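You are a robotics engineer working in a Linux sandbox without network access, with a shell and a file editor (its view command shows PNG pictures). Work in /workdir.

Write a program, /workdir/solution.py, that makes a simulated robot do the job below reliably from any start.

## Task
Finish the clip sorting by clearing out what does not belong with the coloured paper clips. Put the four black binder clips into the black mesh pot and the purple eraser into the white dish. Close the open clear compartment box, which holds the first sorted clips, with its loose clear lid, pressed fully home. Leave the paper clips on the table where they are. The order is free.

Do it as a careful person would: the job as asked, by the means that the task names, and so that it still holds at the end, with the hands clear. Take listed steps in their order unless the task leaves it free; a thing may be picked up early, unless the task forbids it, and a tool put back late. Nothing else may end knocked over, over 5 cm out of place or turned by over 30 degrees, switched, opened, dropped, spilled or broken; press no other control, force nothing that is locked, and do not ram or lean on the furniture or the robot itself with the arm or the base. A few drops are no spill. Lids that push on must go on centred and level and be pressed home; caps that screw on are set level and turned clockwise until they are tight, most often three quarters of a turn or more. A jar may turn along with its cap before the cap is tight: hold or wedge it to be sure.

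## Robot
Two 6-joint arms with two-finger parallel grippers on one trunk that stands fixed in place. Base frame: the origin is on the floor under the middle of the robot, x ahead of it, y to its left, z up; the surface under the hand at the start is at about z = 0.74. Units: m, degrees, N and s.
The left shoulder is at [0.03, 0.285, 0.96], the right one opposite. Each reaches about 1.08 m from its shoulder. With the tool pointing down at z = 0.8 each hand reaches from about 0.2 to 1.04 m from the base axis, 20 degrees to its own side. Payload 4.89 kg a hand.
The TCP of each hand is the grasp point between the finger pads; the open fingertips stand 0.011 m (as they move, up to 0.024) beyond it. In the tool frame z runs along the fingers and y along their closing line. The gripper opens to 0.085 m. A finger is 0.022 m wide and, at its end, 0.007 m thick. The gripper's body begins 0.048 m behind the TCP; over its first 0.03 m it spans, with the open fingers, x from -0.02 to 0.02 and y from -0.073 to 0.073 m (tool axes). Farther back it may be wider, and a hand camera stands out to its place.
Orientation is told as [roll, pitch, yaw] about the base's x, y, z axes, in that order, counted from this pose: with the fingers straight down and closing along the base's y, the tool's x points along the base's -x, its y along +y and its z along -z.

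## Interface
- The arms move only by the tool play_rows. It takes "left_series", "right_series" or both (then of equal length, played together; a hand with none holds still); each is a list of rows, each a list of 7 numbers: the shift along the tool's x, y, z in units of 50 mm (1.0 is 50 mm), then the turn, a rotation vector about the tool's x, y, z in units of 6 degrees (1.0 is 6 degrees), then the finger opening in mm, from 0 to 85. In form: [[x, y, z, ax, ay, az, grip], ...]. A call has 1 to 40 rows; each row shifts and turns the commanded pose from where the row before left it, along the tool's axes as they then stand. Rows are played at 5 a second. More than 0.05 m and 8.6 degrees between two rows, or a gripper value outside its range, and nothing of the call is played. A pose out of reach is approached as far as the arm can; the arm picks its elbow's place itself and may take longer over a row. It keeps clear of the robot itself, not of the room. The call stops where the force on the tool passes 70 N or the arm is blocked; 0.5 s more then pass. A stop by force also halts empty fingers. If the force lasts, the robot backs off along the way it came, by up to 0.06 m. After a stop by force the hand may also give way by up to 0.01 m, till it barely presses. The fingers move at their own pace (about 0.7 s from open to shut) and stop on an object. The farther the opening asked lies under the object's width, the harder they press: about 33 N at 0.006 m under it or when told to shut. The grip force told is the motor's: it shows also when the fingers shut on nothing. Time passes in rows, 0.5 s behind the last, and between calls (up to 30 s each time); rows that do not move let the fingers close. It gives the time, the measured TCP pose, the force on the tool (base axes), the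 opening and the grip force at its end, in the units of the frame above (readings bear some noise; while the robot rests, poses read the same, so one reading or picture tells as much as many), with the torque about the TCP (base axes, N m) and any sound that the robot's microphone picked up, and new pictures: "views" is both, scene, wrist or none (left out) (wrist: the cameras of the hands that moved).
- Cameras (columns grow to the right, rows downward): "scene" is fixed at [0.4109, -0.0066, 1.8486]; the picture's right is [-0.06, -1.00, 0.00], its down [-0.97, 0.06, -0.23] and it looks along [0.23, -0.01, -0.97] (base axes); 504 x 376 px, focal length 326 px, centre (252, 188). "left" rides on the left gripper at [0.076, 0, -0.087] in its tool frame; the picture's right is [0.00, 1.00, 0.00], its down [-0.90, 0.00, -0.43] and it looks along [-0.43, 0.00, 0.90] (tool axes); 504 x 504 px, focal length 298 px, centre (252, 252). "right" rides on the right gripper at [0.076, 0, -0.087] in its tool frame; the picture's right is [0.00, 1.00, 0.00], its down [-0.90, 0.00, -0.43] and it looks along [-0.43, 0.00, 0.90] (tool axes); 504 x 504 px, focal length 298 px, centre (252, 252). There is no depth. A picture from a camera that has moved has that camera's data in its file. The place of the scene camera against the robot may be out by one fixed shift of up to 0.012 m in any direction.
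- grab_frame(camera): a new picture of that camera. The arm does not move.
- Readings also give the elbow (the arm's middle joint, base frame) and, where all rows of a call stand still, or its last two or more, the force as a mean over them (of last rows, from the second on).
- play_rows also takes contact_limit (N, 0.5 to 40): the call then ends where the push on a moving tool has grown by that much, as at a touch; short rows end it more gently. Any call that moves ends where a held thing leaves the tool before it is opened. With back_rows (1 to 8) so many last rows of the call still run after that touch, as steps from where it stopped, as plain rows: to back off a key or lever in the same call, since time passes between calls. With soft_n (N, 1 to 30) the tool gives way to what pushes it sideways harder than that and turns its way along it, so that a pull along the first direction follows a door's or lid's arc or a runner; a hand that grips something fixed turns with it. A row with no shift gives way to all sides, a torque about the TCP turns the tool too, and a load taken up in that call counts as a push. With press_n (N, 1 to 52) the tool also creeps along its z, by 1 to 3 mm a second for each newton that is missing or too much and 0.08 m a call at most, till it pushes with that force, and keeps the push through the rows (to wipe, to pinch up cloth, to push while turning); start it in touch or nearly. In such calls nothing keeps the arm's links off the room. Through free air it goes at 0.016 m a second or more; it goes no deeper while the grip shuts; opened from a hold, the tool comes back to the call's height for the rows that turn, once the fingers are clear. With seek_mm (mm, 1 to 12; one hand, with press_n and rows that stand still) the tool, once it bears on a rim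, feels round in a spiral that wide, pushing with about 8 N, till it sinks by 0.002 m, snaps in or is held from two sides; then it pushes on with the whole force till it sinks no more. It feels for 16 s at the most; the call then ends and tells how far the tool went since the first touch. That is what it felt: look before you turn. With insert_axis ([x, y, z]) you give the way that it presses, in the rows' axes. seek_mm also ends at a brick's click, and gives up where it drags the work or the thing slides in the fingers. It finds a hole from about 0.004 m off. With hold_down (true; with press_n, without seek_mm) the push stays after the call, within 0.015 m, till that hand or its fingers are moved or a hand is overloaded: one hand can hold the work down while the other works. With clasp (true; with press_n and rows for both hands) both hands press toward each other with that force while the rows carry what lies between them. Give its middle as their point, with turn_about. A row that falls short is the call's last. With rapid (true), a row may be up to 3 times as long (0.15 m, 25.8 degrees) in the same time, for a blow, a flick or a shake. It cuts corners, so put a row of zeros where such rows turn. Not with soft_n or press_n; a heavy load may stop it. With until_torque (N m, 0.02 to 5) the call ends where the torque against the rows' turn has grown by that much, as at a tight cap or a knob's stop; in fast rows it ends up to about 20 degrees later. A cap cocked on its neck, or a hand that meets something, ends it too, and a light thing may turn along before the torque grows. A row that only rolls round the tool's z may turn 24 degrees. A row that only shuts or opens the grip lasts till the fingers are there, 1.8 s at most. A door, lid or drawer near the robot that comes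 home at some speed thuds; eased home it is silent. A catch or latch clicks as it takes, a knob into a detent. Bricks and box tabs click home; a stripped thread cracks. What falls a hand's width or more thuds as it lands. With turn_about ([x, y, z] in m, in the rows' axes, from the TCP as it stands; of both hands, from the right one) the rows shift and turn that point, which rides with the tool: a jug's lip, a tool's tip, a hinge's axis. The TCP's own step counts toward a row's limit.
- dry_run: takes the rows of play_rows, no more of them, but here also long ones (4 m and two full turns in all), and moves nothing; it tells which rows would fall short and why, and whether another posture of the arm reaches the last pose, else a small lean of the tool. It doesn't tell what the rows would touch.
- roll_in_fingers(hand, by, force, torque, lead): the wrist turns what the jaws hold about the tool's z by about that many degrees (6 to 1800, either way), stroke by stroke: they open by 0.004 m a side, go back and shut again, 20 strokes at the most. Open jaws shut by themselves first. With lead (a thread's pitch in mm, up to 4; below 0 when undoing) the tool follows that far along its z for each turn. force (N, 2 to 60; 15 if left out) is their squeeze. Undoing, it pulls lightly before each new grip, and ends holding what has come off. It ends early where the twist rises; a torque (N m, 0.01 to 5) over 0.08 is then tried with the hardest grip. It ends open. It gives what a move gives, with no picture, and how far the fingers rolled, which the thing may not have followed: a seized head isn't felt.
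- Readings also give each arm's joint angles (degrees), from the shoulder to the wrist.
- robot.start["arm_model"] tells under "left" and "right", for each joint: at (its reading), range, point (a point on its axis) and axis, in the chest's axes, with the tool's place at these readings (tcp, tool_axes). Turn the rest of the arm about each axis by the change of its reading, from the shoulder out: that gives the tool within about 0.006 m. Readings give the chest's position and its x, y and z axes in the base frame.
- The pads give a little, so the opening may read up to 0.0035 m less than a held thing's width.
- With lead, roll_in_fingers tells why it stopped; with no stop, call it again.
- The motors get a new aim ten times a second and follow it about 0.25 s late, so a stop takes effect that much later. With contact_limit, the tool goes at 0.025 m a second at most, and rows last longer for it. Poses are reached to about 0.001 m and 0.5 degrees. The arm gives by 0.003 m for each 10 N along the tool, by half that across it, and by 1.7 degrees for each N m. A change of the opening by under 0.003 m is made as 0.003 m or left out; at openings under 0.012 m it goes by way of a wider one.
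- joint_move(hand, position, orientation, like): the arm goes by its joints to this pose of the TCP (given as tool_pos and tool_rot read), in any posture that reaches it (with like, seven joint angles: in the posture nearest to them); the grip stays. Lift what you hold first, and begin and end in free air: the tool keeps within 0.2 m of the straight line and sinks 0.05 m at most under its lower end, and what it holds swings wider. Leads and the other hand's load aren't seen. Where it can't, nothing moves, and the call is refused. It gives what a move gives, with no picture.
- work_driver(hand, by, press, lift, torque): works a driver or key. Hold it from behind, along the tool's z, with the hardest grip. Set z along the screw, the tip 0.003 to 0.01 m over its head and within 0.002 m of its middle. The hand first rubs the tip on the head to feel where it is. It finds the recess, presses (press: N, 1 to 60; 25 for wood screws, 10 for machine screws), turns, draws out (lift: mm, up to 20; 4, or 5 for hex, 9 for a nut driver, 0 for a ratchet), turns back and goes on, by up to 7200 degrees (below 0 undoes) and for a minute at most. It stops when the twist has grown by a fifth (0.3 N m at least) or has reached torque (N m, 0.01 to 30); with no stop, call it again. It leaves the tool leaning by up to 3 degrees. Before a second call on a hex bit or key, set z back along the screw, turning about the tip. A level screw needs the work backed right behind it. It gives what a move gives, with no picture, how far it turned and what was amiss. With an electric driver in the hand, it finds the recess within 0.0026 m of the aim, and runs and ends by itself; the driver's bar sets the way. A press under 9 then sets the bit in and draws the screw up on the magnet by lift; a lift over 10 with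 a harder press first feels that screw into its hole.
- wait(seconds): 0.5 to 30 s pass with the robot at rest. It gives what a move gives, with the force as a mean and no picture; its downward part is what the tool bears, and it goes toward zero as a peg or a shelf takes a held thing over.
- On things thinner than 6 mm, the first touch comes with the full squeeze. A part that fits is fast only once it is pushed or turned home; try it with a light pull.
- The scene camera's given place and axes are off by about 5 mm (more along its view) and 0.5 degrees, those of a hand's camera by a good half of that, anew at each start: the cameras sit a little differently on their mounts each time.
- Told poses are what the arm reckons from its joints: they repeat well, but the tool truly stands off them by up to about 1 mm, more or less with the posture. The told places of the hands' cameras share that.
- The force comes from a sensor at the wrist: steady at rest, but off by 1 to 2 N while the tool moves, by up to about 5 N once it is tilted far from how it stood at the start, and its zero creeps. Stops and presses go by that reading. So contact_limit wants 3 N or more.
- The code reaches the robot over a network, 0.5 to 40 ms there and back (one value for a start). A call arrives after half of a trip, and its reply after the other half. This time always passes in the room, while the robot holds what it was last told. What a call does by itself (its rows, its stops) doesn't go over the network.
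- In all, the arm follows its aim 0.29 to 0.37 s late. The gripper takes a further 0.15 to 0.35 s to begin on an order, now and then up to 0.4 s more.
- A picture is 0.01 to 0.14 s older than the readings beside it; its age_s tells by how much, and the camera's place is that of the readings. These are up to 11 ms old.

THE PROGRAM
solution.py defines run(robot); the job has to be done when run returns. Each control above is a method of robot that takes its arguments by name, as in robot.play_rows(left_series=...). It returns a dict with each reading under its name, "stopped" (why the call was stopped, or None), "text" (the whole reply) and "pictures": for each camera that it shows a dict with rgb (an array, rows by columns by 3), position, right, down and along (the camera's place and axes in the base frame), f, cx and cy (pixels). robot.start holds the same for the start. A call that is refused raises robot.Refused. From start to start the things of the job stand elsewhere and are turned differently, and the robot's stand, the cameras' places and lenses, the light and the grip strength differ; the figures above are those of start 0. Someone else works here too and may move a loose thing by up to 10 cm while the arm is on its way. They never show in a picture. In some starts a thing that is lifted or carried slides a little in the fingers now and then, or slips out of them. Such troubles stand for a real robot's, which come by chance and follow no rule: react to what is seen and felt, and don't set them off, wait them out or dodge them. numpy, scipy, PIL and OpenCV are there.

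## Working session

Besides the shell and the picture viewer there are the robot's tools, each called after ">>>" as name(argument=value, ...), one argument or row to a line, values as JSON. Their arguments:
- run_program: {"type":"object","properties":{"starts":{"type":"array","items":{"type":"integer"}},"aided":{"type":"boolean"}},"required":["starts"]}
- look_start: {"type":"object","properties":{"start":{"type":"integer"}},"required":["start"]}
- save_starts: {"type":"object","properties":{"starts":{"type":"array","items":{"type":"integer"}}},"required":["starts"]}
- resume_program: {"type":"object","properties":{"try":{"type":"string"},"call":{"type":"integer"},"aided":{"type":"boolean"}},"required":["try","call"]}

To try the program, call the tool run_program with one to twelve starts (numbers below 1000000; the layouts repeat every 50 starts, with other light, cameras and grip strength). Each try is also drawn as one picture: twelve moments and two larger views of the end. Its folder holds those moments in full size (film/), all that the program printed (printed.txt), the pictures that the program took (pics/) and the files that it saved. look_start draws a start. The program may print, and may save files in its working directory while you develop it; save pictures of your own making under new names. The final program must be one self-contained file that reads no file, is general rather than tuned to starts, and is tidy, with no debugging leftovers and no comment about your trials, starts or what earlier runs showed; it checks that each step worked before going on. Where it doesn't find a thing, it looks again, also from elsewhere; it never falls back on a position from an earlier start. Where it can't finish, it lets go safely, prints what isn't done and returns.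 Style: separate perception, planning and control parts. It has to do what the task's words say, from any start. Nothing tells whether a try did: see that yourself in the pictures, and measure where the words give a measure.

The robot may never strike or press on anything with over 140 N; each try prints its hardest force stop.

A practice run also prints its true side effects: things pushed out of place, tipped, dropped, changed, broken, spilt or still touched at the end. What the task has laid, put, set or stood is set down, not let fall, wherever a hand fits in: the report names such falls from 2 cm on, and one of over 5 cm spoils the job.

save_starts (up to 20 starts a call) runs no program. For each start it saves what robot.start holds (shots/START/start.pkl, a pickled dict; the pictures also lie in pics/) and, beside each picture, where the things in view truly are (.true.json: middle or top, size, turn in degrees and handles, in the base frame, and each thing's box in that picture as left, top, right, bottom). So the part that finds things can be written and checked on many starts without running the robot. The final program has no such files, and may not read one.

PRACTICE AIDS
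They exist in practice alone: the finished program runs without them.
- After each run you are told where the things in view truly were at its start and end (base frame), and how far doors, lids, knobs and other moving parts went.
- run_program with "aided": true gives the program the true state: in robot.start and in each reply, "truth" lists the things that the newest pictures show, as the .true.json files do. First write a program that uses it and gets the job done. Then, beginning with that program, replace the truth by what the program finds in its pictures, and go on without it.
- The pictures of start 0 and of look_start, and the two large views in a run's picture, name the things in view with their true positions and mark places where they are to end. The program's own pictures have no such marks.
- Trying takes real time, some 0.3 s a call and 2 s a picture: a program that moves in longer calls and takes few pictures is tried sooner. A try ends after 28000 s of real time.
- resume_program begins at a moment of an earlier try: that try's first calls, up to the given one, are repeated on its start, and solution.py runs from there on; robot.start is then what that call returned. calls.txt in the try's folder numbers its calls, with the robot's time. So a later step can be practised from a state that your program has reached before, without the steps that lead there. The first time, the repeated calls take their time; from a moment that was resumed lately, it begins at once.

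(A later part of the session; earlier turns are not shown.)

```bash
cd /workdir; grep -B36 -m1 "SETBACK" runs/059_start409/log.txt | grep -v "^search\|^plan_path" | cut -c1-170; echo; for r in 400 403 407; do echo $r; grep -E "^find_again pot|contact_limit': 3}.*w0.03[12]|w0.03[5-9]" runs/059_start$r/log.txt | cut -c1-150; done
```

```text
  #89 t209.3 r rows21  [0.5635, -0.1872, 0.8829] [0.2, 0.1, 120.1] w0.032 F[0.5, 1.0, -0.9] M[-0.13, 0.09, 0.01]  
  #90 pic right
find_in_hand binder clip 0.60 [0.5639, -0.1875, 0.8639] [120.4, 7.3, 0.2] slid [-0.7  0.1  0.4] [-0.  -0.  -0.2] 0.1s
find_again pot 0.74 [0.5532, -0.1791, 0.74] [0.0, 0.0, 0.0] moved [-4.4 -1.7  0. ] 0.1s
  #91 t210.4 r rows1  [0.5589, -0.1887, 0.8828] [0.2, 0.1, 120.1] w0.032 F[0.2, 0.8, -0.3] M[-0.1, 0.03, -0.01]  
  #92 t213.8 r rows14 {'contact_limit': 3} [0.5593, -0.1887, 0.8369] [0.2, 0.1, 120.1] w0.032 F[0.0, 0.9, 0.2] M[-0.11, -0.03, 0.01]  
  #93 pic right
find_in_hand binder clip 0.56 [0.5595, -0.1892, 0.8178] [120.1, 6.8, 0.2] slid [0.1 0.3 0.1] [ 0.  -0.5  0.3] 0.1s
find_again None 0.1s
  #94 t216.0 r rows6  [0.5591, -0.1888, 0.8819] [0.2, 0.1, 120.1] w0.032 F[0.0, 1.0, -1.2] M[-0.11, 0.0, -0.02]  
  #95 t217.1 r rows1  [0.559, -0.189, 0.8833] [0.2, 0.1, 120.1] w0.032 F[-0.7, 0.7, -0.9] M[-0.1, -0.09, -0.02]  
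  #96 pic right
find_in_hand binder clip 0.62 [0.5592, -0.189, 0.8643] [120.1, 7.5, 0.2] slid [-0.4 -0.2 -0.1] [-0.   0.7 -0.1] 0.1s
find_again pot 0.84 [0.5539, -0.1787, 0.74] [0.0, 0.0, 0.0] moved [0.7 0.5 0. ] 0.0s
  #97 t218.1 r rows1  [0.5599, -0.1896, 0.8833] [0.2, 0.1, 120.1] w0.032 F[-0.4, 1.0, -0.7] M[-0.13, -0.07, -0.01]  
  #98 t221.6 r rows14 {'contact_limit': 3} [0.5601, -0.1894, 0.8372] [0.2, 0.1, 120.1] w0.032 F[-0.3, 1.1, -0.7] M[-0.16, -0.05, -0.01]  
  #99 pic right
find_in_hand binder clip 0.56 [0.5604, -0.19, 0.8182] [119.9, 6.8, 0.2] slid [ 0.6  0.1 -0.1] [-0.  -0.7  0.2] 0.1s
find_again None 0.1s
  #100 t223.7 r rows6  [0.56, -0.1894, 0.8832] [0.2, 0.1, 120.1] w0.032 F[0.6, 0.7, -0.6] M[-0.11, 0.08, -0.01]  
  #101 t224.8 r rows1  [0.56, -0.1881, 0.8831] [0.2, 0.1, 120.1] w0.032 F[0.2, 1.0, -0.5] M[-0.13, 0.03, 0.0]  
  #102 pic right
find_in_hand binder clip 0.63 [0.5602, -0.1877, 0.8639] [119.9, 7.5, 0.2] slid [-0.9 -0.4  0.3] [0.  0.7 0. ] 0.1s
find_again pot 0.83 [0.5542, -0.1784, 0.74] [0.0, 0.0, 0.0] moved [0.3 0.3 0. ] 0.0s
  #103 t225.8 r rows1  [0.5608, -0.1885, 0.8832] [0.2, 0.1, 120.1] w0.032 F[0.3, 0.9, -0.6] M[-0.13, 0.03, 0.0]  
  #104 t229.3 r rows14 {'contact_limit': 3} [0.5605, -0.189, 0.8371] [0.2, 0.1, 120.1] w0.032 F[0.0, 0.9, -0.3] M[-0.1, 0.0, 0.0]  
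  #105 pic right
find_in_hand binder clip 0.56 [0.5608, -0.1894, 0.8176] [119.8, 6.7, 0.2] slid [0.7 0.3 0.2] [ 0.  -0.7  0. ] 0.1s
find_again None 0.1s
  #106 t231.4 r rows6  [0.5602, -0.189, 0.883] [0.2, 0.1, 120.1] w0.032 F[0.4, 0.7, -0.6] M[-0.1, 0.05, -0.01]  
SETBACK the binder clip does not go into the pot's mouth

400
find_again pot 0.65 [0.611, -0.232, 0.74] [0.0, 0.0, 0.0] moved [1.1 2.  0. ] 0.1s
find_again pot 0.87 [0.6113, -0.234, 0.74] [0.0, 0.0, 0.0] moved [1.4 0.  0. ] 0.0s
  #75 t186.0 r rows15 {'contact_limit': 3} [0.6019, -0.2331, 0.8376] [0.1, 0.0, 172.8] w0.032 F[-0.4, -0.3, 0.3] M[0.05, -0.04, 0.0]  
find_again pot 0.87 [0.6123, -0.2342, 0.74] [0.0, 0.0, 0.0] moved [ 1.  -0.2  0. ] 0.0s
  #77 t187.7 r rows2  [0.6019, -0.2331, 0.8376] [0.1, 0.0, 172.8] w0.0373 F[-0.3, -0.2, 0.6] M[0.04, -0.04, 0.0]  
  #78 t189.6 r rows6  [0.6018, -0.233, 0.8846] [0.1, 0.0, 172.8] w0.0373 F[0.3, 0.1, -1.0] M[0.01, 0.02, -0.01]  
find_again pot 0.84 [0.6099, -0.2329, 0.74] [0.0, 0.0, 0.0] moved [-1.5  1.1  0. ] 0.0s
  #92 t225.4 l rows14 {'contact_limit': 3} [0.6097, -0.2219, 0.8367] [0.0, -0.2, 90.2] w0.032 F[-0.1, 0.3, 0.6] M[-0.05, 0.0, 0.02]  
find_again pot 0.87 [0.6099, -0.2326, 0.74] [0.0, 0.0, 0.0] moved [0.  0.3 0. ] 0.1s
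  #94 t226.9 l rows2  [0.6097, -0.2219, 0.8367] [0.0, -0.2, 90.2] w0.037 F[-0.2, 0.1, 1.0] M[-0.04, -0.05, 0.01]  
  #95 t228.8 l rows6  [0.6098, -0.2219, 0.8827] [0.0, -0.2, 90.2] w0.0373 F[-0.3, -0.3, -0.2] M[0.03, -0.06, 0.0]  
find_again pot 0.85 [0.6097, -0.232, 0.74] [0.0, 0.0, 0.0] moved [-0.2  0.9  0. ] 0.0s
  #108 t252.7 l rows14 {'contact_limit': 3} [0.6052, -0.2218, 0.8362] [0.2, 0.0, 112.5] w0.032 F[-0.1, -0.2, 0.7] M[0.03, -0.02, 0.02]  
find_again pot 0.88 [0.6097, -0.2321, 0.74] [0.0, 0.0, 0.0] moved [ 0. -0.  0.] 0.0s
  #110 t254.4 l rows2  [0.6052, -0.2218, 0.8363] [0.2, 0.0, 112.5] w0.037 F[0.0, 0.0, 0.8] M[-0.03, -0.02, 0.02]  
  #111 t256.3 l rows6  [0.6054, -0.2222, 0.8819] [0.2, 0.0, 112.5] w0.0373 F[-0.3, -0.5, 0.2] M[0.06, -0.05, 0.0]  
find_again pot 0.83 [0.6086, -0.2308, 0.74] [0.0, 0.0, 0.0] moved [-1.1  1.3  0. ] 0.0s
  #125 t295.6 l rows17 {'contact_limit': 3} [0.6127, -0.2194, 0.8363] [-0.1, 0.1, -112.6] w0.032 F[-0.2, -0.3, 0.0] M[0.03, -0.05, 0.01]  
find_again pot 0.45 [0.6095, -0.2284, 0.74] [0.0, 0.0, 0.0] moved [0.9 2.4 0. ] 0.1s
  #127 t297.1 l rows2  [0.6126, -0.2194, 0.8363] [-0.1, 0.1, -112.6] w0.0373 F[-0.4, -0.2, 0.0] M[0.04, -0.06, 0.01]  
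  #128 t299.2 l rows7  [0.6124, -0.2194, 0.8895] [-0.1, 0.0, -112.6] w0.0373 F[-0.5, -0.4, -0.3] M[0.03, -0.07, 0.01]  
  #133 t314.4 l rows3  [0.9801, 0.2089, 0.7924] [-0.2, 45.0, -164.5] w0.0383 F[1.4, 1.8, 0.3] M[-0.09, 0.14, -0.12]  
  #134 t317.9 l rows14 {'contact_limit': 4.0} [0.9799, 0.209, 0.765] [-0.2, 45.0, -164.5] w0.0383 F[1.3, 1.6, 0.1] M[-0.1, 0.1, -0.11]  
  #177 t428.4 r rows3  [0.8614, 0.1796, 0.7942] [-0.1, -24.9, 44.5] w0.0383 F[0.1, -0.9, -0.9] M[0.14, 0.0, 0.03]  
  #178 t429.3 r rows1  [0.8606, 0.1805, 0.7944] [0.2, -25.2, 44.8] w0.0383 F[0.5, -1.3, -0.7] M[0.17, 0.07, 0.05]  
  #179 t432.8 r rows14 {'contact_limit': 4.0} [0.8604, 0.1806, 0.7681] [0.1, -25.1, 44.7] w0.0383 F[0.1, -0.6, -0.1] M[0.07, 0.02, 0.02]  
403
find_again pot 0.85 [0.5995, -0.2705, 0.74] [0.0, 0.0, 0.0] moved [ 0.2 -0.5  0. ] 0.0s
  #71 t170.4 r rows15 {'contact_limit': 3} [0.5985, -0.2815, 0.8363] [-0.1, 0.0, 82.6] w0.0321 F[1.1, 0.1, 0.0] M[-0.01, 0.15, 0.02]  
find_again pot 0.63 [0.5994, -0.2718, 0.74] [0.0, 0.0, 0.0] moved [-0.1 -1.4  0. ] 0.1s
  #73 t171.9 r rows2  [0.5985, -0.2815, 0.8364] [-0.1, 0.0, 82.6] w0.0369 F[0.9, 0.2, -0.1] M[-0.02, 0.13, 0.02]  
  #74 t173.7 r rows6  [0.5984, -0.2816, 0.8837] [-0.1, 0.0, 82.6] w0.0369 F[0.1, 0.1, -0.4] M[0.0, 0.0, 0.0]  
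find_again pot 0.85 [0.5996, -0.2773, 0.74] [0.0, 0.0, 0.0] moved [ 0.2 -6.8  0. ] 0.1s
  #87 t200.7 r rows16 {'contact_limit': 3} [0.6024, -0.2688, 0.8369] [-0.1, 0.0, 75.3] w0.0321 F[0.1, 0.0, 0.0] M[0.02, 0.0, 0.01]  
find_again pot 0.87 [0.5996, -0.2777, 0.74] [0.0, 0.0, 0.0] moved [-0.1 -0.3  0. ] 0.0s
  #89 t202.3 r rows2  [0.6023, -0.2689, 0.836] [-0.1, 0.0, 75.3] w0.0369 F[0.3, 0.1, 0.0] M[0.0, 0.02, 0.0]  
  #90 t204.3 r rows7  [0.6023, -0.2689, 0.8869] [-0.1, 0.0, 75.3] w0.0369 F[0.2, 0.1, -0.7] M[-0.01, 0.03, 0.0]  
find_again pot 0.87 [0.6008, -0.276, 0.74] [0.0, 0.0, 0.0] moved [1.2 1.3 0. ] 0.0s
  #105 t237.4 r rows14 {'contact_limit': 3} [0.5962, -0.2865, 0.8371] [0.1, 0.3, -112.6] w0.0321 F[0.5, -0.2, 0.1] M[0.03, 0.05, 0.02]  
find_again pot 0.86 [0.6003, -0.2759, 0.74] [0.0, 0.0, 0.0] moved [-0.5  0.1  0. ] 0.0s
  #107 t239.1 r rows2  [0.5961, -0.2865, 0.8372] [0.1, 0.3, -112.6] w0.0363 F[0.1, -0.3, 0.5] M[0.09, 0.0, 0.01]  
  #108 t240.9 r rows6  [0.596, -0.2864, 0.8825] [0.1, 0.3, -112.6] w0.0369 F[0.3, -0.4, -0.4] M[0.06, 0.04, 0.0]  
find_again pot 0.77 [0.5994, -0.2776, 0.74] [0.0, 0.0, 0.0] moved [-0.9  0.7  0. ] 0.1s
  #165 t389.4 l rows18 {'contact_limit': 3} [0.5958, -0.2797, 0.8379] [-0.2, -0.4, 30.1] w0.0321 F[0.0, -0.4, 0.4] M[0.06, -0.01, 0.06]  
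find_again pot 0.82 [0.5994, -0.2777, 0.74] [0.0, 0.0, 0.0] moved [ 0.1 -0.   0. ] 0.0s
  #167 t391.1 l rows2  [0.5958, -0.2797, 0.838] [-0.2, -0.4, 30.1] w0.0369 F[0.0, -0.1, 0.6] M[0.02, 0.0, 0.05]  
  #168 t393.3 l rows8  [0.5958, -0.2795, 0.8974] [-0.2, -0.4, 30.1] w0.0369 F[0.3, -0.4, -0.8] M[0.06, 0.04, 0.05]  
407
find_again pot 0.81 [0.5305, -0.3434, 0.74] [0.0, 0.0, 0.0] moved [-0.5  0.9  0. ] 0.0s
  #71 t172.2 r rows15 {'contact_limit': 3} [0.5383, -0.3478, 0.8375] [0.0, 0.2, -30.1] w0.032 F[0.0, -0.6, 0.1] M[0.09, 0.0, 0.0]  
find_again pot 0.83 [0.5305, -0.3435, 0.74] [0.0, 0.0, 0.0] moved [ 0.  -0.1  0. ] 0.0s
  #73 t173.9 r rows2  [0.5383, -0.3478, 0.8375] [0.0, 0.2, -30.1] w0.0368 F[0.1, -0.6, 0.0] M[0.09, 0.01, -0.01]  
  #74 t175.8 r rows6  [0.5379, -0.3478, 0.8843] [0.0, 0.2, -30.1] w0.0368 F[0.0, -0.5, -0.9] M[0.09, 0.02, -0.02]  
find_again pot 0.78 [0.5304, -0.3438, 0.74] [0.0, 0.0, 0.0] moved [-0.1 -0.3  0. ] 0.1s
  #88 t203.7 r rows15 {'contact_limit': 3} [0.5192, -0.3439, 0.8371] [0.1, -0.2, 0.1] w0.032 F[0.4, -0.5, -0.1] M[0.08, 0.06, 0.0]  
find_again pot 0.45 [0.5293, -0.3434, 0.74] [0.0, 0.0, 0.0] moved [-1.1  0.4  0. ] 0.1s
  #90 t205.8 r rows2  [0.5193, -0.3439, 0.837] [-0.1, 0.3, 0.1] w0.0376 F[-0.2, -0.5, -0.4] M[0.06, -0.04, 0.0]  
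  #91 t207.7 r rows6  [0.5189, -0.3437, 0.8848] [-0.1, 0.1, 0.1] w0.0376 F[-0.1, -0.5, -1.7] M[0.08, -0.02, -0.02]  
find_again pot 0.83 [0.5262, -0.3465, 0.74] [0.0, 0.0, 0.0] moved [-4.2 -2.7  0. ] 0.1s
  #106 t239.7 r rows14 {'contact_limit': 3} [0.5346, -0.3529, 0.8367] [0.1, 0.0, 142.5] w0.032 F[0.1, -1.1, -0.3] M[0.19, 0.02, 0.01]  
find_again pot 0.83 [0.527, -0.3454, 0.74] [0.0, 0.0, 0.0] moved [0.8 1.1 0. ] 0.0s
  #112 t247.4 r rows14 {'contact_limit': 3} [0.5353, -0.3521, 0.8363] [0.1, 0.0, 142.5] w0.032 F[-0.4, -0.5, -0.1] M[0.08, -0.09, 0.0]  
find_again pot 0.83 [0.5265, -0.3458, 0.74] [0.0, 0.0, 0.0] moved [-0.5 -0.4  0. ] 0.0s
  #118 t255.1 r rows14 {'contact_limit': 3} [0.5337, -0.3508, 0.8366] [0.1, 0.0, 142.5] w0.032 F[0.3, -0.8, -0.8] M[0.12, 0.04, 0.01]  
find_again pot 0.59 [0.5295, -0.348, 0.74] [0.0, 0.0, 0.0] moved [ 3.  -2.2  0. ] 0.1s
  #120 t257.6 r rows2  [0.5337, -0.3508, 0.8366] [0.1, 0.0, 142.5] w0.0372 F[0.5, -0.6, -0.7] M[0.09, 0.06, 0.02]  
  #121 t259.4 r rows6  [0.534, -0.3517, 0.8822] [0.1, 0.0, 142.5] w0.0372 F[0.5, -0.7, -0.6] M[0.11, 0.07, -0.01]  
find_again pot 0.82 [0.5269, -0.346, 0.74] [0.0, 0.0, 0.0] moved [0.8 0.4 0. ] 0.0s
  #177 t404.0 r rows14 {'contact_limit': 3} [0.5226, -0.3536, 0.8378] [-0.2, 0.2, -120.0] w0.032 F[0.4, -0.7, -0.7] M[0.12, 0.05, 0.01]  
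find_again pot 0.85 [0.5273, -0.3463, 0.74] [0.0, 0.0, 0.0] moved [ 0.3 -0.3  0. ] 0.0s
  #179 t406.1 r rows2  [0.5226, -0.3536, 0.8379] [-0.2, 0.2, -120.0] w0.0376 F[0.3, -0.7, -0.4] M[0.11, 0.03, 0.02]  
  #180 t408.0 r rows6  [0.522, -0.3536, 0.8832] [-0.2, 0.2, -120.0] w0.0376 F[-0.2, -1.0, -0.7] M[0.15, -0.02, -0.03]  
  #200 t462.6 r rows3  [0.7616, 0.1209, 0.7941] [0.2, -4.6, -3.1] w0.0384 F[-0.2, -0.8, 0.1] M[0.13, 0.0, 0.03]  
  #201 t466.1 r rows14 {'contact_limit': 4.0} [0.7612, 0.1208, 0.7685] [0.2, -4.6, -3.1] w0.0384 F[-0.4, -0.3, -0.7] M[0.05, -0.05, 0.02]  
```

```bash
cd /workdir; ls; ls dev; wc -l src/*.py solution.py; cat dev/build.sh; grep -n "LOAD_MARGIN" src/*.py
```

```text
dev
pics
runs
shots
solution.py
src
start0
view
b48.png
build.sh
c211.py
carry.py
clear.py
common.py
droplog.py
endcheck.png
endcheck.py
final_v1.py
final_v2.py
final_v3.py
inhand.py
job_survey.py
lib.py
lib0.py
lidlog.sh
looks.py
lowpics.py
map48.pkl
maperr.py
maps
med.py
missed.py
mkmaps.py
mont.py
screens.py
simplan.py
slides.py
src_backup_ctx0424
summ.py
t1.py
t10.py
t11.py
t12.py
t13.py
t14.py
t15.py
t16.py
t17.py
t18.py
t19.py
t2.py
t20.py
t21.py
t22.py
t23.py
t24.py
t25.py
t26.py
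t27.py
t28.py
t29.py
t3.py
t30.py
t31.py
t32.py
t33.py
t34.py
t35.py
t36.py
t37.py
t38.py
t39.py
t4.py
t40.py
t41.py
t42.py
t48.py
t49.py
t5.py
t50.py
t51.py
t52.py
t6.py
t7.py
t8.py
t9.py
tab.py
trace.py
wall.py
x_clipslide.py
x_drop.py
x_drop2.py
x_lid.py
x_lidonly.py
x_look.py
x_pot.py
x_probe.py
x_resume.py
x_servo.py
x_slide.py
x_vain.py
    20 src/a_head.py
   248 src/b_models.py
   190 src/c1_view.py
   247 src/c2_fit.py
    64 src/c3_table.py
   483 src/d_plan.py
   121 src/e_control.py
   393 src/f_job.py
  1818 solution.py
  3584 total
#!/bin/bash
cd /workdir; cat src/[a-f]*.py $1 > solution.py; python3 -c "import solution" && wc -l solution.py
src/d_plan.py:6:LOAD_MARGIN = 0.004             # how far off a held thing may be from where it is seen
src/d_plan.py:228:    outline = np.vstack([grasp.load_balls + [0, 0, 0, LOAD_MARGIN], finger_balls(grasp.width + 0.005)])
```

```bash
cd /workdir; cat src/f_job.py
```

```text
# =========================================================================== job

MOST_STEPS, MOST_SETBACKS, MOST_SEARCHES = 36, 6, 3
SURE_CLIP, SURE_LID = 0.76, 0.85        # scores from which a fit is believed without more ado


class Job:
    """Looks, takes the next step that is open, and looks again after every setback."""

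    def __init__(self, robot):
        self.hands = [Hand(robot, "left"), Hand(robot, "right")]
        self.space = None
        self.surveys = 0
        self.lookalikes = None          # what resembles a clip but is none
        self.drawn = []                 # things as they lay before each slide
        self.eraser_in_dish = False
        self.clips_out = CLIP_COUNT     # how many are not yet in the pot
        self.setbacks = {LID: 0, CLIP: 0, ERASER: 0}

    @property
    def lid_home(self):
        return any(hand.snapped for hand in self.hands)

    # ------------------------------------------------------------------ looking

    def survey(self):
        """Both hands look the table over, and all that is known of it is worked out anew."""
        self.surveys += 1
        surveys = []
        for hand in self.hands:
            self.use(hand)
            first, *others = survey_poses(hand.arm.side, self.surveys - 1)
            self.withdraw(hand, first)
            views = [hand.look()]
            for pose in others:
                hand.move(pose, speed=FREE_SPEED, tolerance=0.01)
                views.append(hand.look())
            if not hand.mount_error.any():
                hand.mount_error = mount_error(views[2:])
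            surveys.append([view.corrected(hand.mount_error) for view in views])
        self.space = Space(map_table(surveys), [])
        self.take_stock([view for views in surveys for view in views])
        self.space.table.unmark(self.space.things)

    def take_stock(self, views):
        things = self.space.things
        for shape, count in ((POT, 4), (DISH, 4), (BOX, 8)):
            things += self.candidates(shape, views, count)[:1]
        self.eraser_in_dish = any(eraser_lies_in(dish, views) for dish in self.space.all(DISH))
        if not self.eraser_in_dish:
            things += self.candidates(ERASER, views, 4)[:1]
        if not self.lid_home:
            things += self.lids(views)[:1]
        opaque = [thing for thing in things if thing.shape in (POT, DISH, ERASER)]
        clips = self.candidates(CLIP, [view.without(*opaque) for view in views], 14)
        if self.lookalikes is None:
            self.lookalikes = clips[CLIP_COUNT:]
        clips = [clip for clip in clips if not self.is_lookalike(clip)]
        self.clips_out = min(max(self.clips_out, sum(clip.score > SURE_CLIP for clip in clips)), CLIP_COUNT)
        things += clips[:self.clips_out]

    def is_lookalike(self, clip):
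        return any(clip.distance(other) < 0.02 and clip.score < other.score + 0.15 for other in self.lookalikes)

    def candidates(self, shape, views, count):
        """Things of a shape, best first. A fit counts for less far from the other things or in unseen corners."""
        found = search(shape, views, count)
        middle = np.mean([thing.xy for thing in self.space.things] or [(0.7, 0.0)], axis=0)
        for thing in found:
            thing.score -= max(np.linalg.norm(thing.xy - middle) - 0.55, 0)
            if self.space.table.room_around(thing.pose.pos[None]) < 0:
                thing.score -= 0.3
        return sorted((thing for thing in found if thing.score > shape.least_score), key=lambda thing: -thing.score)

    def lids(self, views):
        """Fits of the lid, best first. If it does not clearly lie on the table, it may have fallen onto the box."""
        boxes = self.space.all(BOX)
        found = [lid for lid in self.candidates(LID, views, 12) if all(lid.distance(box) > 0.05 for box in boxes)]
        if not any(lid.score > SURE_LID for lid in found):
            found += [lid_on_box(box, views) for box in boxes]
        return sorted((lid for lid in found if lid.score > LID.least_score), key=lambda lid: -lid.score)

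    def look(self, hand):
        """Takes a picture, and from it how the load sits in the fingers."""
        view = hand.look()
        if hand.grasp:
            behind = self.space.all(BOX) if hand.grasp.load.shape is LID else []
            load = find_in_hand(hand.grasp.load, view.without(*behind))
            if load.score > (0.45 if load.shape is LID else 0.35):
                hand.grasp.load = load
        return view

    def sighting(self, hand, thing):
        """The thing as a new picture shows it, or None."""
        view = self.look(hand)
        others = [other for other in self.space.without(thing).things if other.shape in (CLIP, ERASER, POT)]
        return find_again(thing, [view], others + ([hand.load] if hand.grasp else []))

    def confirm(self, hand, thing):
        """Looks at a thing from close by, and from higher up if need be. Tells whether it is where it was."""
        seen = self.sighting(hand, thing)
        if seen is None:
            self.travel(hand, hand.pose.raised(0.15), tolerance=0.05)
            seen = self.sighting(hand, thing)
        if seen is None:
            raise Setback(f"the {thing.shape.name} is not where it was")
        stayed = seen.offset(thing) < 0.008
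        thing.pose = seen.pose
        return stayed

    # ------------------------------------------------------------------- moving

    def use(self, hand):
        """Gets the other arm out of the way."""
        for other in self.hands:
            if other is not hand:
                self.withdraw(other, parked(other.arm.side))

    def withdraw(self, hand, goal):
        """Takes an empty hand to a pose high over the table."""
        if np.linalg.norm(hand.pose.pos - goal.pos) < 0.02:
            return
        hand.opening = FULL_OPENING
        if self.space:
            self.travel(hand, goal, tolerance=0.01)
        else:
            hand.move(hand.pose.raised(goal.pos[2] - hand.pose.pos[2]), speed=FREE_SPEED, tolerance=np.inf)
            hand.move(goal, speed=FREE_SPEED, tolerance=0.01)

    def travel(self, hand, goal, tolerance=0.003):
        path = plan_path(hand.arm, self.space, hand.pose, goal, max(hand.opening, hand.width), hand.grasp)
        hand.move(*path, speed=CARRY_SPEED if hand.grasp else FREE_SPEED, tolerance=tolerance)

    def come_down(self, hand, goal):
        """Travels to a low pose. Beside the pot it keeps an eye on that, and gives up if it has a new place."""
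        if not beside_pot(self.space, goal):
            self.travel(hand, goal)
            return True
        pot = self.space.one(POT)
        self.travel(hand, lookout(hand.arm, self.space, goal), tolerance=0.01)
        for stage in (goal.raised(OVER_RIM - goal.pos[2]), goal):
            seen = self.sighting(hand, pot)
            if seen and seen.distance(pot) > 0.015:
                pot.pose = seen.pose
                return False
            if hand.feel(stage):
                raise Setback("the hand met something beside the pot")
        return True

    def pick(self, thing, deliver):
        """Takes a thing up the way its goal needs, after moving it to a better place if need be. Returns the hand."""
        for _ in range(7):
            slides_in_vain = sum(thing.distance(earlier) < 0.02 for earlier in self.drawn)
            plan = plan_pick([hand.arm for hand in self.hands], self.space, thing, deliver, slides_in_vain)
            if plan.grasp is None:
                raise Setback(f"the {thing.shape.name} cannot be reached")
            grasp = plan.grasp
            hand = next(hand for hand in self.hands if hand.arm is grasp.arm)
            self.use(hand)
            hand.opening = FULL_OPENING
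            if not (self.come_down(hand, grasp.pose.raised(HOVER)) and self.confirm(hand, thing)):
                continue
            grasp.pose = thing.pose @ grasp.load.pose.inverse()
            if plan.slide is not None:
                self.draw_clear(hand, thing, plan)
                continue
            self.take(hand, thing, grasp)
            if plan.relay_spot is None:
                return hand
            thing = self.lay_down(hand, plan.relay_spot)
        raise Setback(f"the {thing.shape.name} does not stay where it can be taken")

    def draw_clear(self, hand, thing, plan):
        self.drawn.append(copy(thing))
        hand.set_opening(0.0)
        hand.move(plan.grasp.pose.raised(0.015))
        if not hand.feel(plan.grasp.pose.raised(-0.008), force=3, speed=0.01):
            raise Setback(f"the fingertips did not come down on the {thing.shape.name}")
        hand.move(hand.pose.raised(-0.0015), tolerance=0.004)
        start = hand.pose
        hand.feel(hand.aim.shifted(plan.slide), force=15)
        thing.pose = thing.pose.shifted((hand.pose.pos - start.pos) * [1, 1, 0])
        hand.rise(HOVER)

    def take(self, hand, thing, grasp):
        hand.opening = grasp.opening
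        hand.move(grasp.pose.raised(0.026))
        self.descend(hand, grasp)
        grasp.pose = hand.pose
        grasp.load.pose = grasp.pose.inverse() @ thing.pose
        if not hand.close_on(grasp):
            raise Setback(f"the fingers missed the {thing.shape.name}")
        self.space.things.remove(thing)
        hand.rise(HOVER)
        if thing.shape is LID:
            self.check_lid_in_hand(hand)
        else:
            self.look(hand)

    def check_lid_in_hand(self, hand):
        """Makes sure that the fingers hold the lid as planned, and not the box that it may have lain on."""
        box, view = self.space.one(BOX), self.look(hand)
        if box.distance(hand.load) < 0.05:
            seen = find_again(box, [view], [hand.load])
            if seen is None or seen.distance(box) > 0.015:
                hand.feel(hand.grasp.pose.raised(-0.003))
                hand.let_go(GRASP_SLACK)
                raise Setback("the box may have come up with the lid")
        if not hand.grasp.load.score:
            raise Setback("the lid is not seen in the fingers")

    def descend(self, hand, grasp):
        """Brings the open fingers down beside a thing.

        The lid is so flat that the table under it is felt for. After a touch the hand backs off by as much as the
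        fingers will grow longer in closing.
        """
        depth = tips_depth(grasp.pose.rot, grasp.width)
        growth = depth - tips_depth(grasp.pose.rot, grasp.opening)
        near_table = grasp.pose.pos[2] - depth < TABLE + 0.004
        if grasp.load.shape is LID:
            deeper = growth + 0.004 if near_table else 0.002
        else:
            deeper = 0.0
        touched = hand.feel(grasp.pose.raised(-deeper), speed=0.015)
        if touched and hand.pose.pos[2] > grasp.pose.pos[2] + 0.003:
            raise Setback(f"a finger met something beside the {grasp.load.shape.name}")
        if touched:
            hand.move(hand.pose.raised(growth + 0.0012))

    def bring(self, hand, target, deliver, hover):
        """Carries the load over its target until a look shows both as planned. Returns the pose to go down to."""
        for _ in range(5):
            goal, cost = deliver(self.space, hand.grasp)
            if not np.isfinite(cost):
                raise Setback(f"the {target.shape.name} cannot be reached")
            if self.come_down(hand, goal.raised(hover)) and self.confirm(hand, target):
                return deliver(self.space, hand.grasp, goal.rot[None])[0]
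        raise Setback(f"the {target.shape.name} does not stay in one place")

    def lay_down(self, hand, spot=None):
        """Sets the load down on the table: at a spot, or else right under the hand. Returns it as it lies."""
        if spot is not None:
            goal, cost = onto_table(self.space, hand.grasp, spot)
            if np.isfinite(cost) and not self.come_down(hand, goal.raised(HOVER)):
                raise Setback("the pot is not where it was")
        hand.feel(hand.pose.raised(TABLE - 0.004 - hand.load.points[:, 2].min()))
        laid = Thing(hand.load.shape, hand.load.shape.settled(hand.load.pose))
        self.space.things.append(laid)
        hand.let_go(GRASP_SLACK - 0.004)
        hand.rise(HOVER)
        return laid

    # -------------------------------------------------------------------- steps

    def seat_lid(self, hand, home, corner):
        """Hooks the lid over a corner of the box, which lines the two up, and levels it. Tells whether it sits."""
        def tool(dip, outward, height):
            return at_corner(home, corner, dip, outward, height) @ hand.grasp.load.pose.inverse()

        hand.move(tool(1, 0.0025, 0.008))
        if not hand.feel(tool(1, 0.0025, -0.006), force=3, speed=0.005):
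            return False
        height = hand.pose.pos[2] - tool(1, 0.0025, 0).pos[2] + 0.0014
        hand.move(tool(1, 0.0025, height), tool(1, -0.0015, height), speed=0.006)
        if hand.feel(tool(0, -0.0045, height), speed=0.003):
            return False
        touched = hand.feel(hand.pose.raised(-0.005), force=3, speed=0.005)
        return touched and hand.pose.pos[2] < tool(0, 0, height).pos[2] + 0.0017

    def close_box(self, lid):
        box = self.space.one(BOX)
        hand = self.pick(lid, onto_box)
        force = 23
        for corner in np.array([(1, 1), (-1, -1), (1, -1), (-1, 1), (1, 1)]):
            goal = self.bring(hand, box, onto_box, 0.028)
            if self.seat_lid(hand, goal @ hand.grasp.load.pose, corner):
                hand.press(force)
                force += 4
            if self.lid_home:
                break
            hand.rise(0.028)
        else:
            raise Setback("the lid does not snap on")
        box.pose = BOX.settled(hand.load.pose)
        hand.let_go(GRASP_SLACK)
        hand.rise(HOVER)

    def clip_into_pot(self, clip):
        pot = self.space.one(POT)
        hand = self.pick(clip, into_pot)
        for _ in range(3):
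            hover = POT_DIP + 0.02 + max(hand.grasp.load.points[:, 2].max() - tip_reach(hand.grasp.width), 0)
            goal = self.bring(hand, pot, into_pot, hover)
            hand.move(goal.raised(hover))
            hand.feel(goal, force=3)
            seen = self.sighting(hand, pot)
            if hand.pose.pos[2] < goal.pos[2] + 0.008 and seen and seen.distance(pot) < 0.012:
                break
            hand.rise(hover)
        else:
            raise Setback("the binder clip does not go into the pot's mouth")
        hand.let_go(0.005)
        self.clips_out -= 1
        hand.move(goal.raised(hover), tolerance=0.004)
        hand.set_opening(FULL_OPENING)
        strays = search(CLIP, [hand.look().without(*self.space.things)], 3, near=pot.xy)
        if any(stray.score > SURE_CLIP and stray.distance(pot) > POT_RADIUS and not self.is_lookalike(stray)
               for stray in strays):
            raise Setback("a binder clip has come to lie beside the pot")

    def eraser_into_dish(self, eraser):
        dish = self.space.one(DISH)
        hand = self.pick(eraser, into_dish)
        goal = self.bring(hand, dish, into_dish, 0.035)
        hand.move(goal.raised(0.018))
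        hand.feel(goal, force=3, speed=0.015)
        hand.let_go(0.006)
        hand.rise(0.035)
        hand.set_opening(FULL_OPENING)
        self.eraser_in_dish = eraser_lies_in(dish, [hand.look()])
        if not self.eraser_in_dish:
            raise Setback("the eraser is not seen in the dish")

    # ----------------------------------------------------------------- the whole

    def next_step(self):
        """The next thing to move and the step that does it. The lid goes first, so nothing can fall into the box."""
        for shape, target, step in ((LID, BOX, self.close_box), (CLIP, POT, self.clip_into_pot),
                                    (ERASER, DISH, self.eraser_into_dish)):
            if self.space.all(shape) and self.space.all(target) and self.setbacks[shape] < MOST_SETBACKS:
                return min(self.space.all(shape), key=self.space.one(target).distance), step
        return None, None

    def work(self):
        """Takes steps for as long as the last survey shows any, and tells whether there was one."""
        for count in range(MOST_STEPS):
            thing, step = self.next_step()
            if step is None:
                return count > 0
            try:
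                step(thing)
            except Setback:
                self.setbacks[thing.shape] += 1
                raise
        return True

    def recover(self, hand):
        """Frees a hand after a setback: what it still holds is set down, and it goes straight up."""
        if hand.lost_load:
            over_pot = any(hand.load.distance(pot) < POT_INNER_RADIUS for pot in self.space.all(POT))
            if over_pot and hand.load.shape is CLIP:
                self.clips_out -= 1
            hand.grasp = None
        if hand.grasp:
            with suppress(Setback):
                hand.rise(HOVER)
                self.lay_down(hand, free_spot([hand.arm], self.space, hand.pose.pos[:2]))
        with suppress(Setback):
            if hand.grasp:
                self.lay_down(hand)
        hand.grasp = None
        with suppress(Setback):
            if hand.pose.pos[2] < ABOVE_ALL:
                hand.let_go(0.005)
                hand.rise(ABOVE_ALL - hand.pose.pos[2])

    def left_to_do(self):
        parts = [(self.lid_home, "the box is not closed"),
                 (self.clips_out == 0, f"binder clips not known to be in the pot: {self.clips_out}"),
                 (self.eraser_in_dish, "the eraser is not in the dish")]
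        return [complaint for done, complaint in parts if not done]

    def run(self):
        """Surveys and works in turn, until a survey shows the job done or several show nothing more to try."""
        fruitless = 0
        while self.surveys < MOST_STEPS // 2 and fruitless < (MOST_SEARCHES if self.left_to_do() else 1):
            try:
                self.survey()
                fruitless = 0 if self.work() else fruitless + 1
            except Setback as setback:
                print(f"Looking again, since {setback}.")
                fruitless = 0
                for hand in self.hands:
                    self.recover(hand)
        for hand in self.hands:
            with suppress(Setback):
                self.withdraw(hand, parked(hand.arm.side))
        print("Not done: " + "; ".join(self.left_to_do()) + "." if self.left_to_do() else "The job is done.")


def run(robot):
    Job(robot).run()
```

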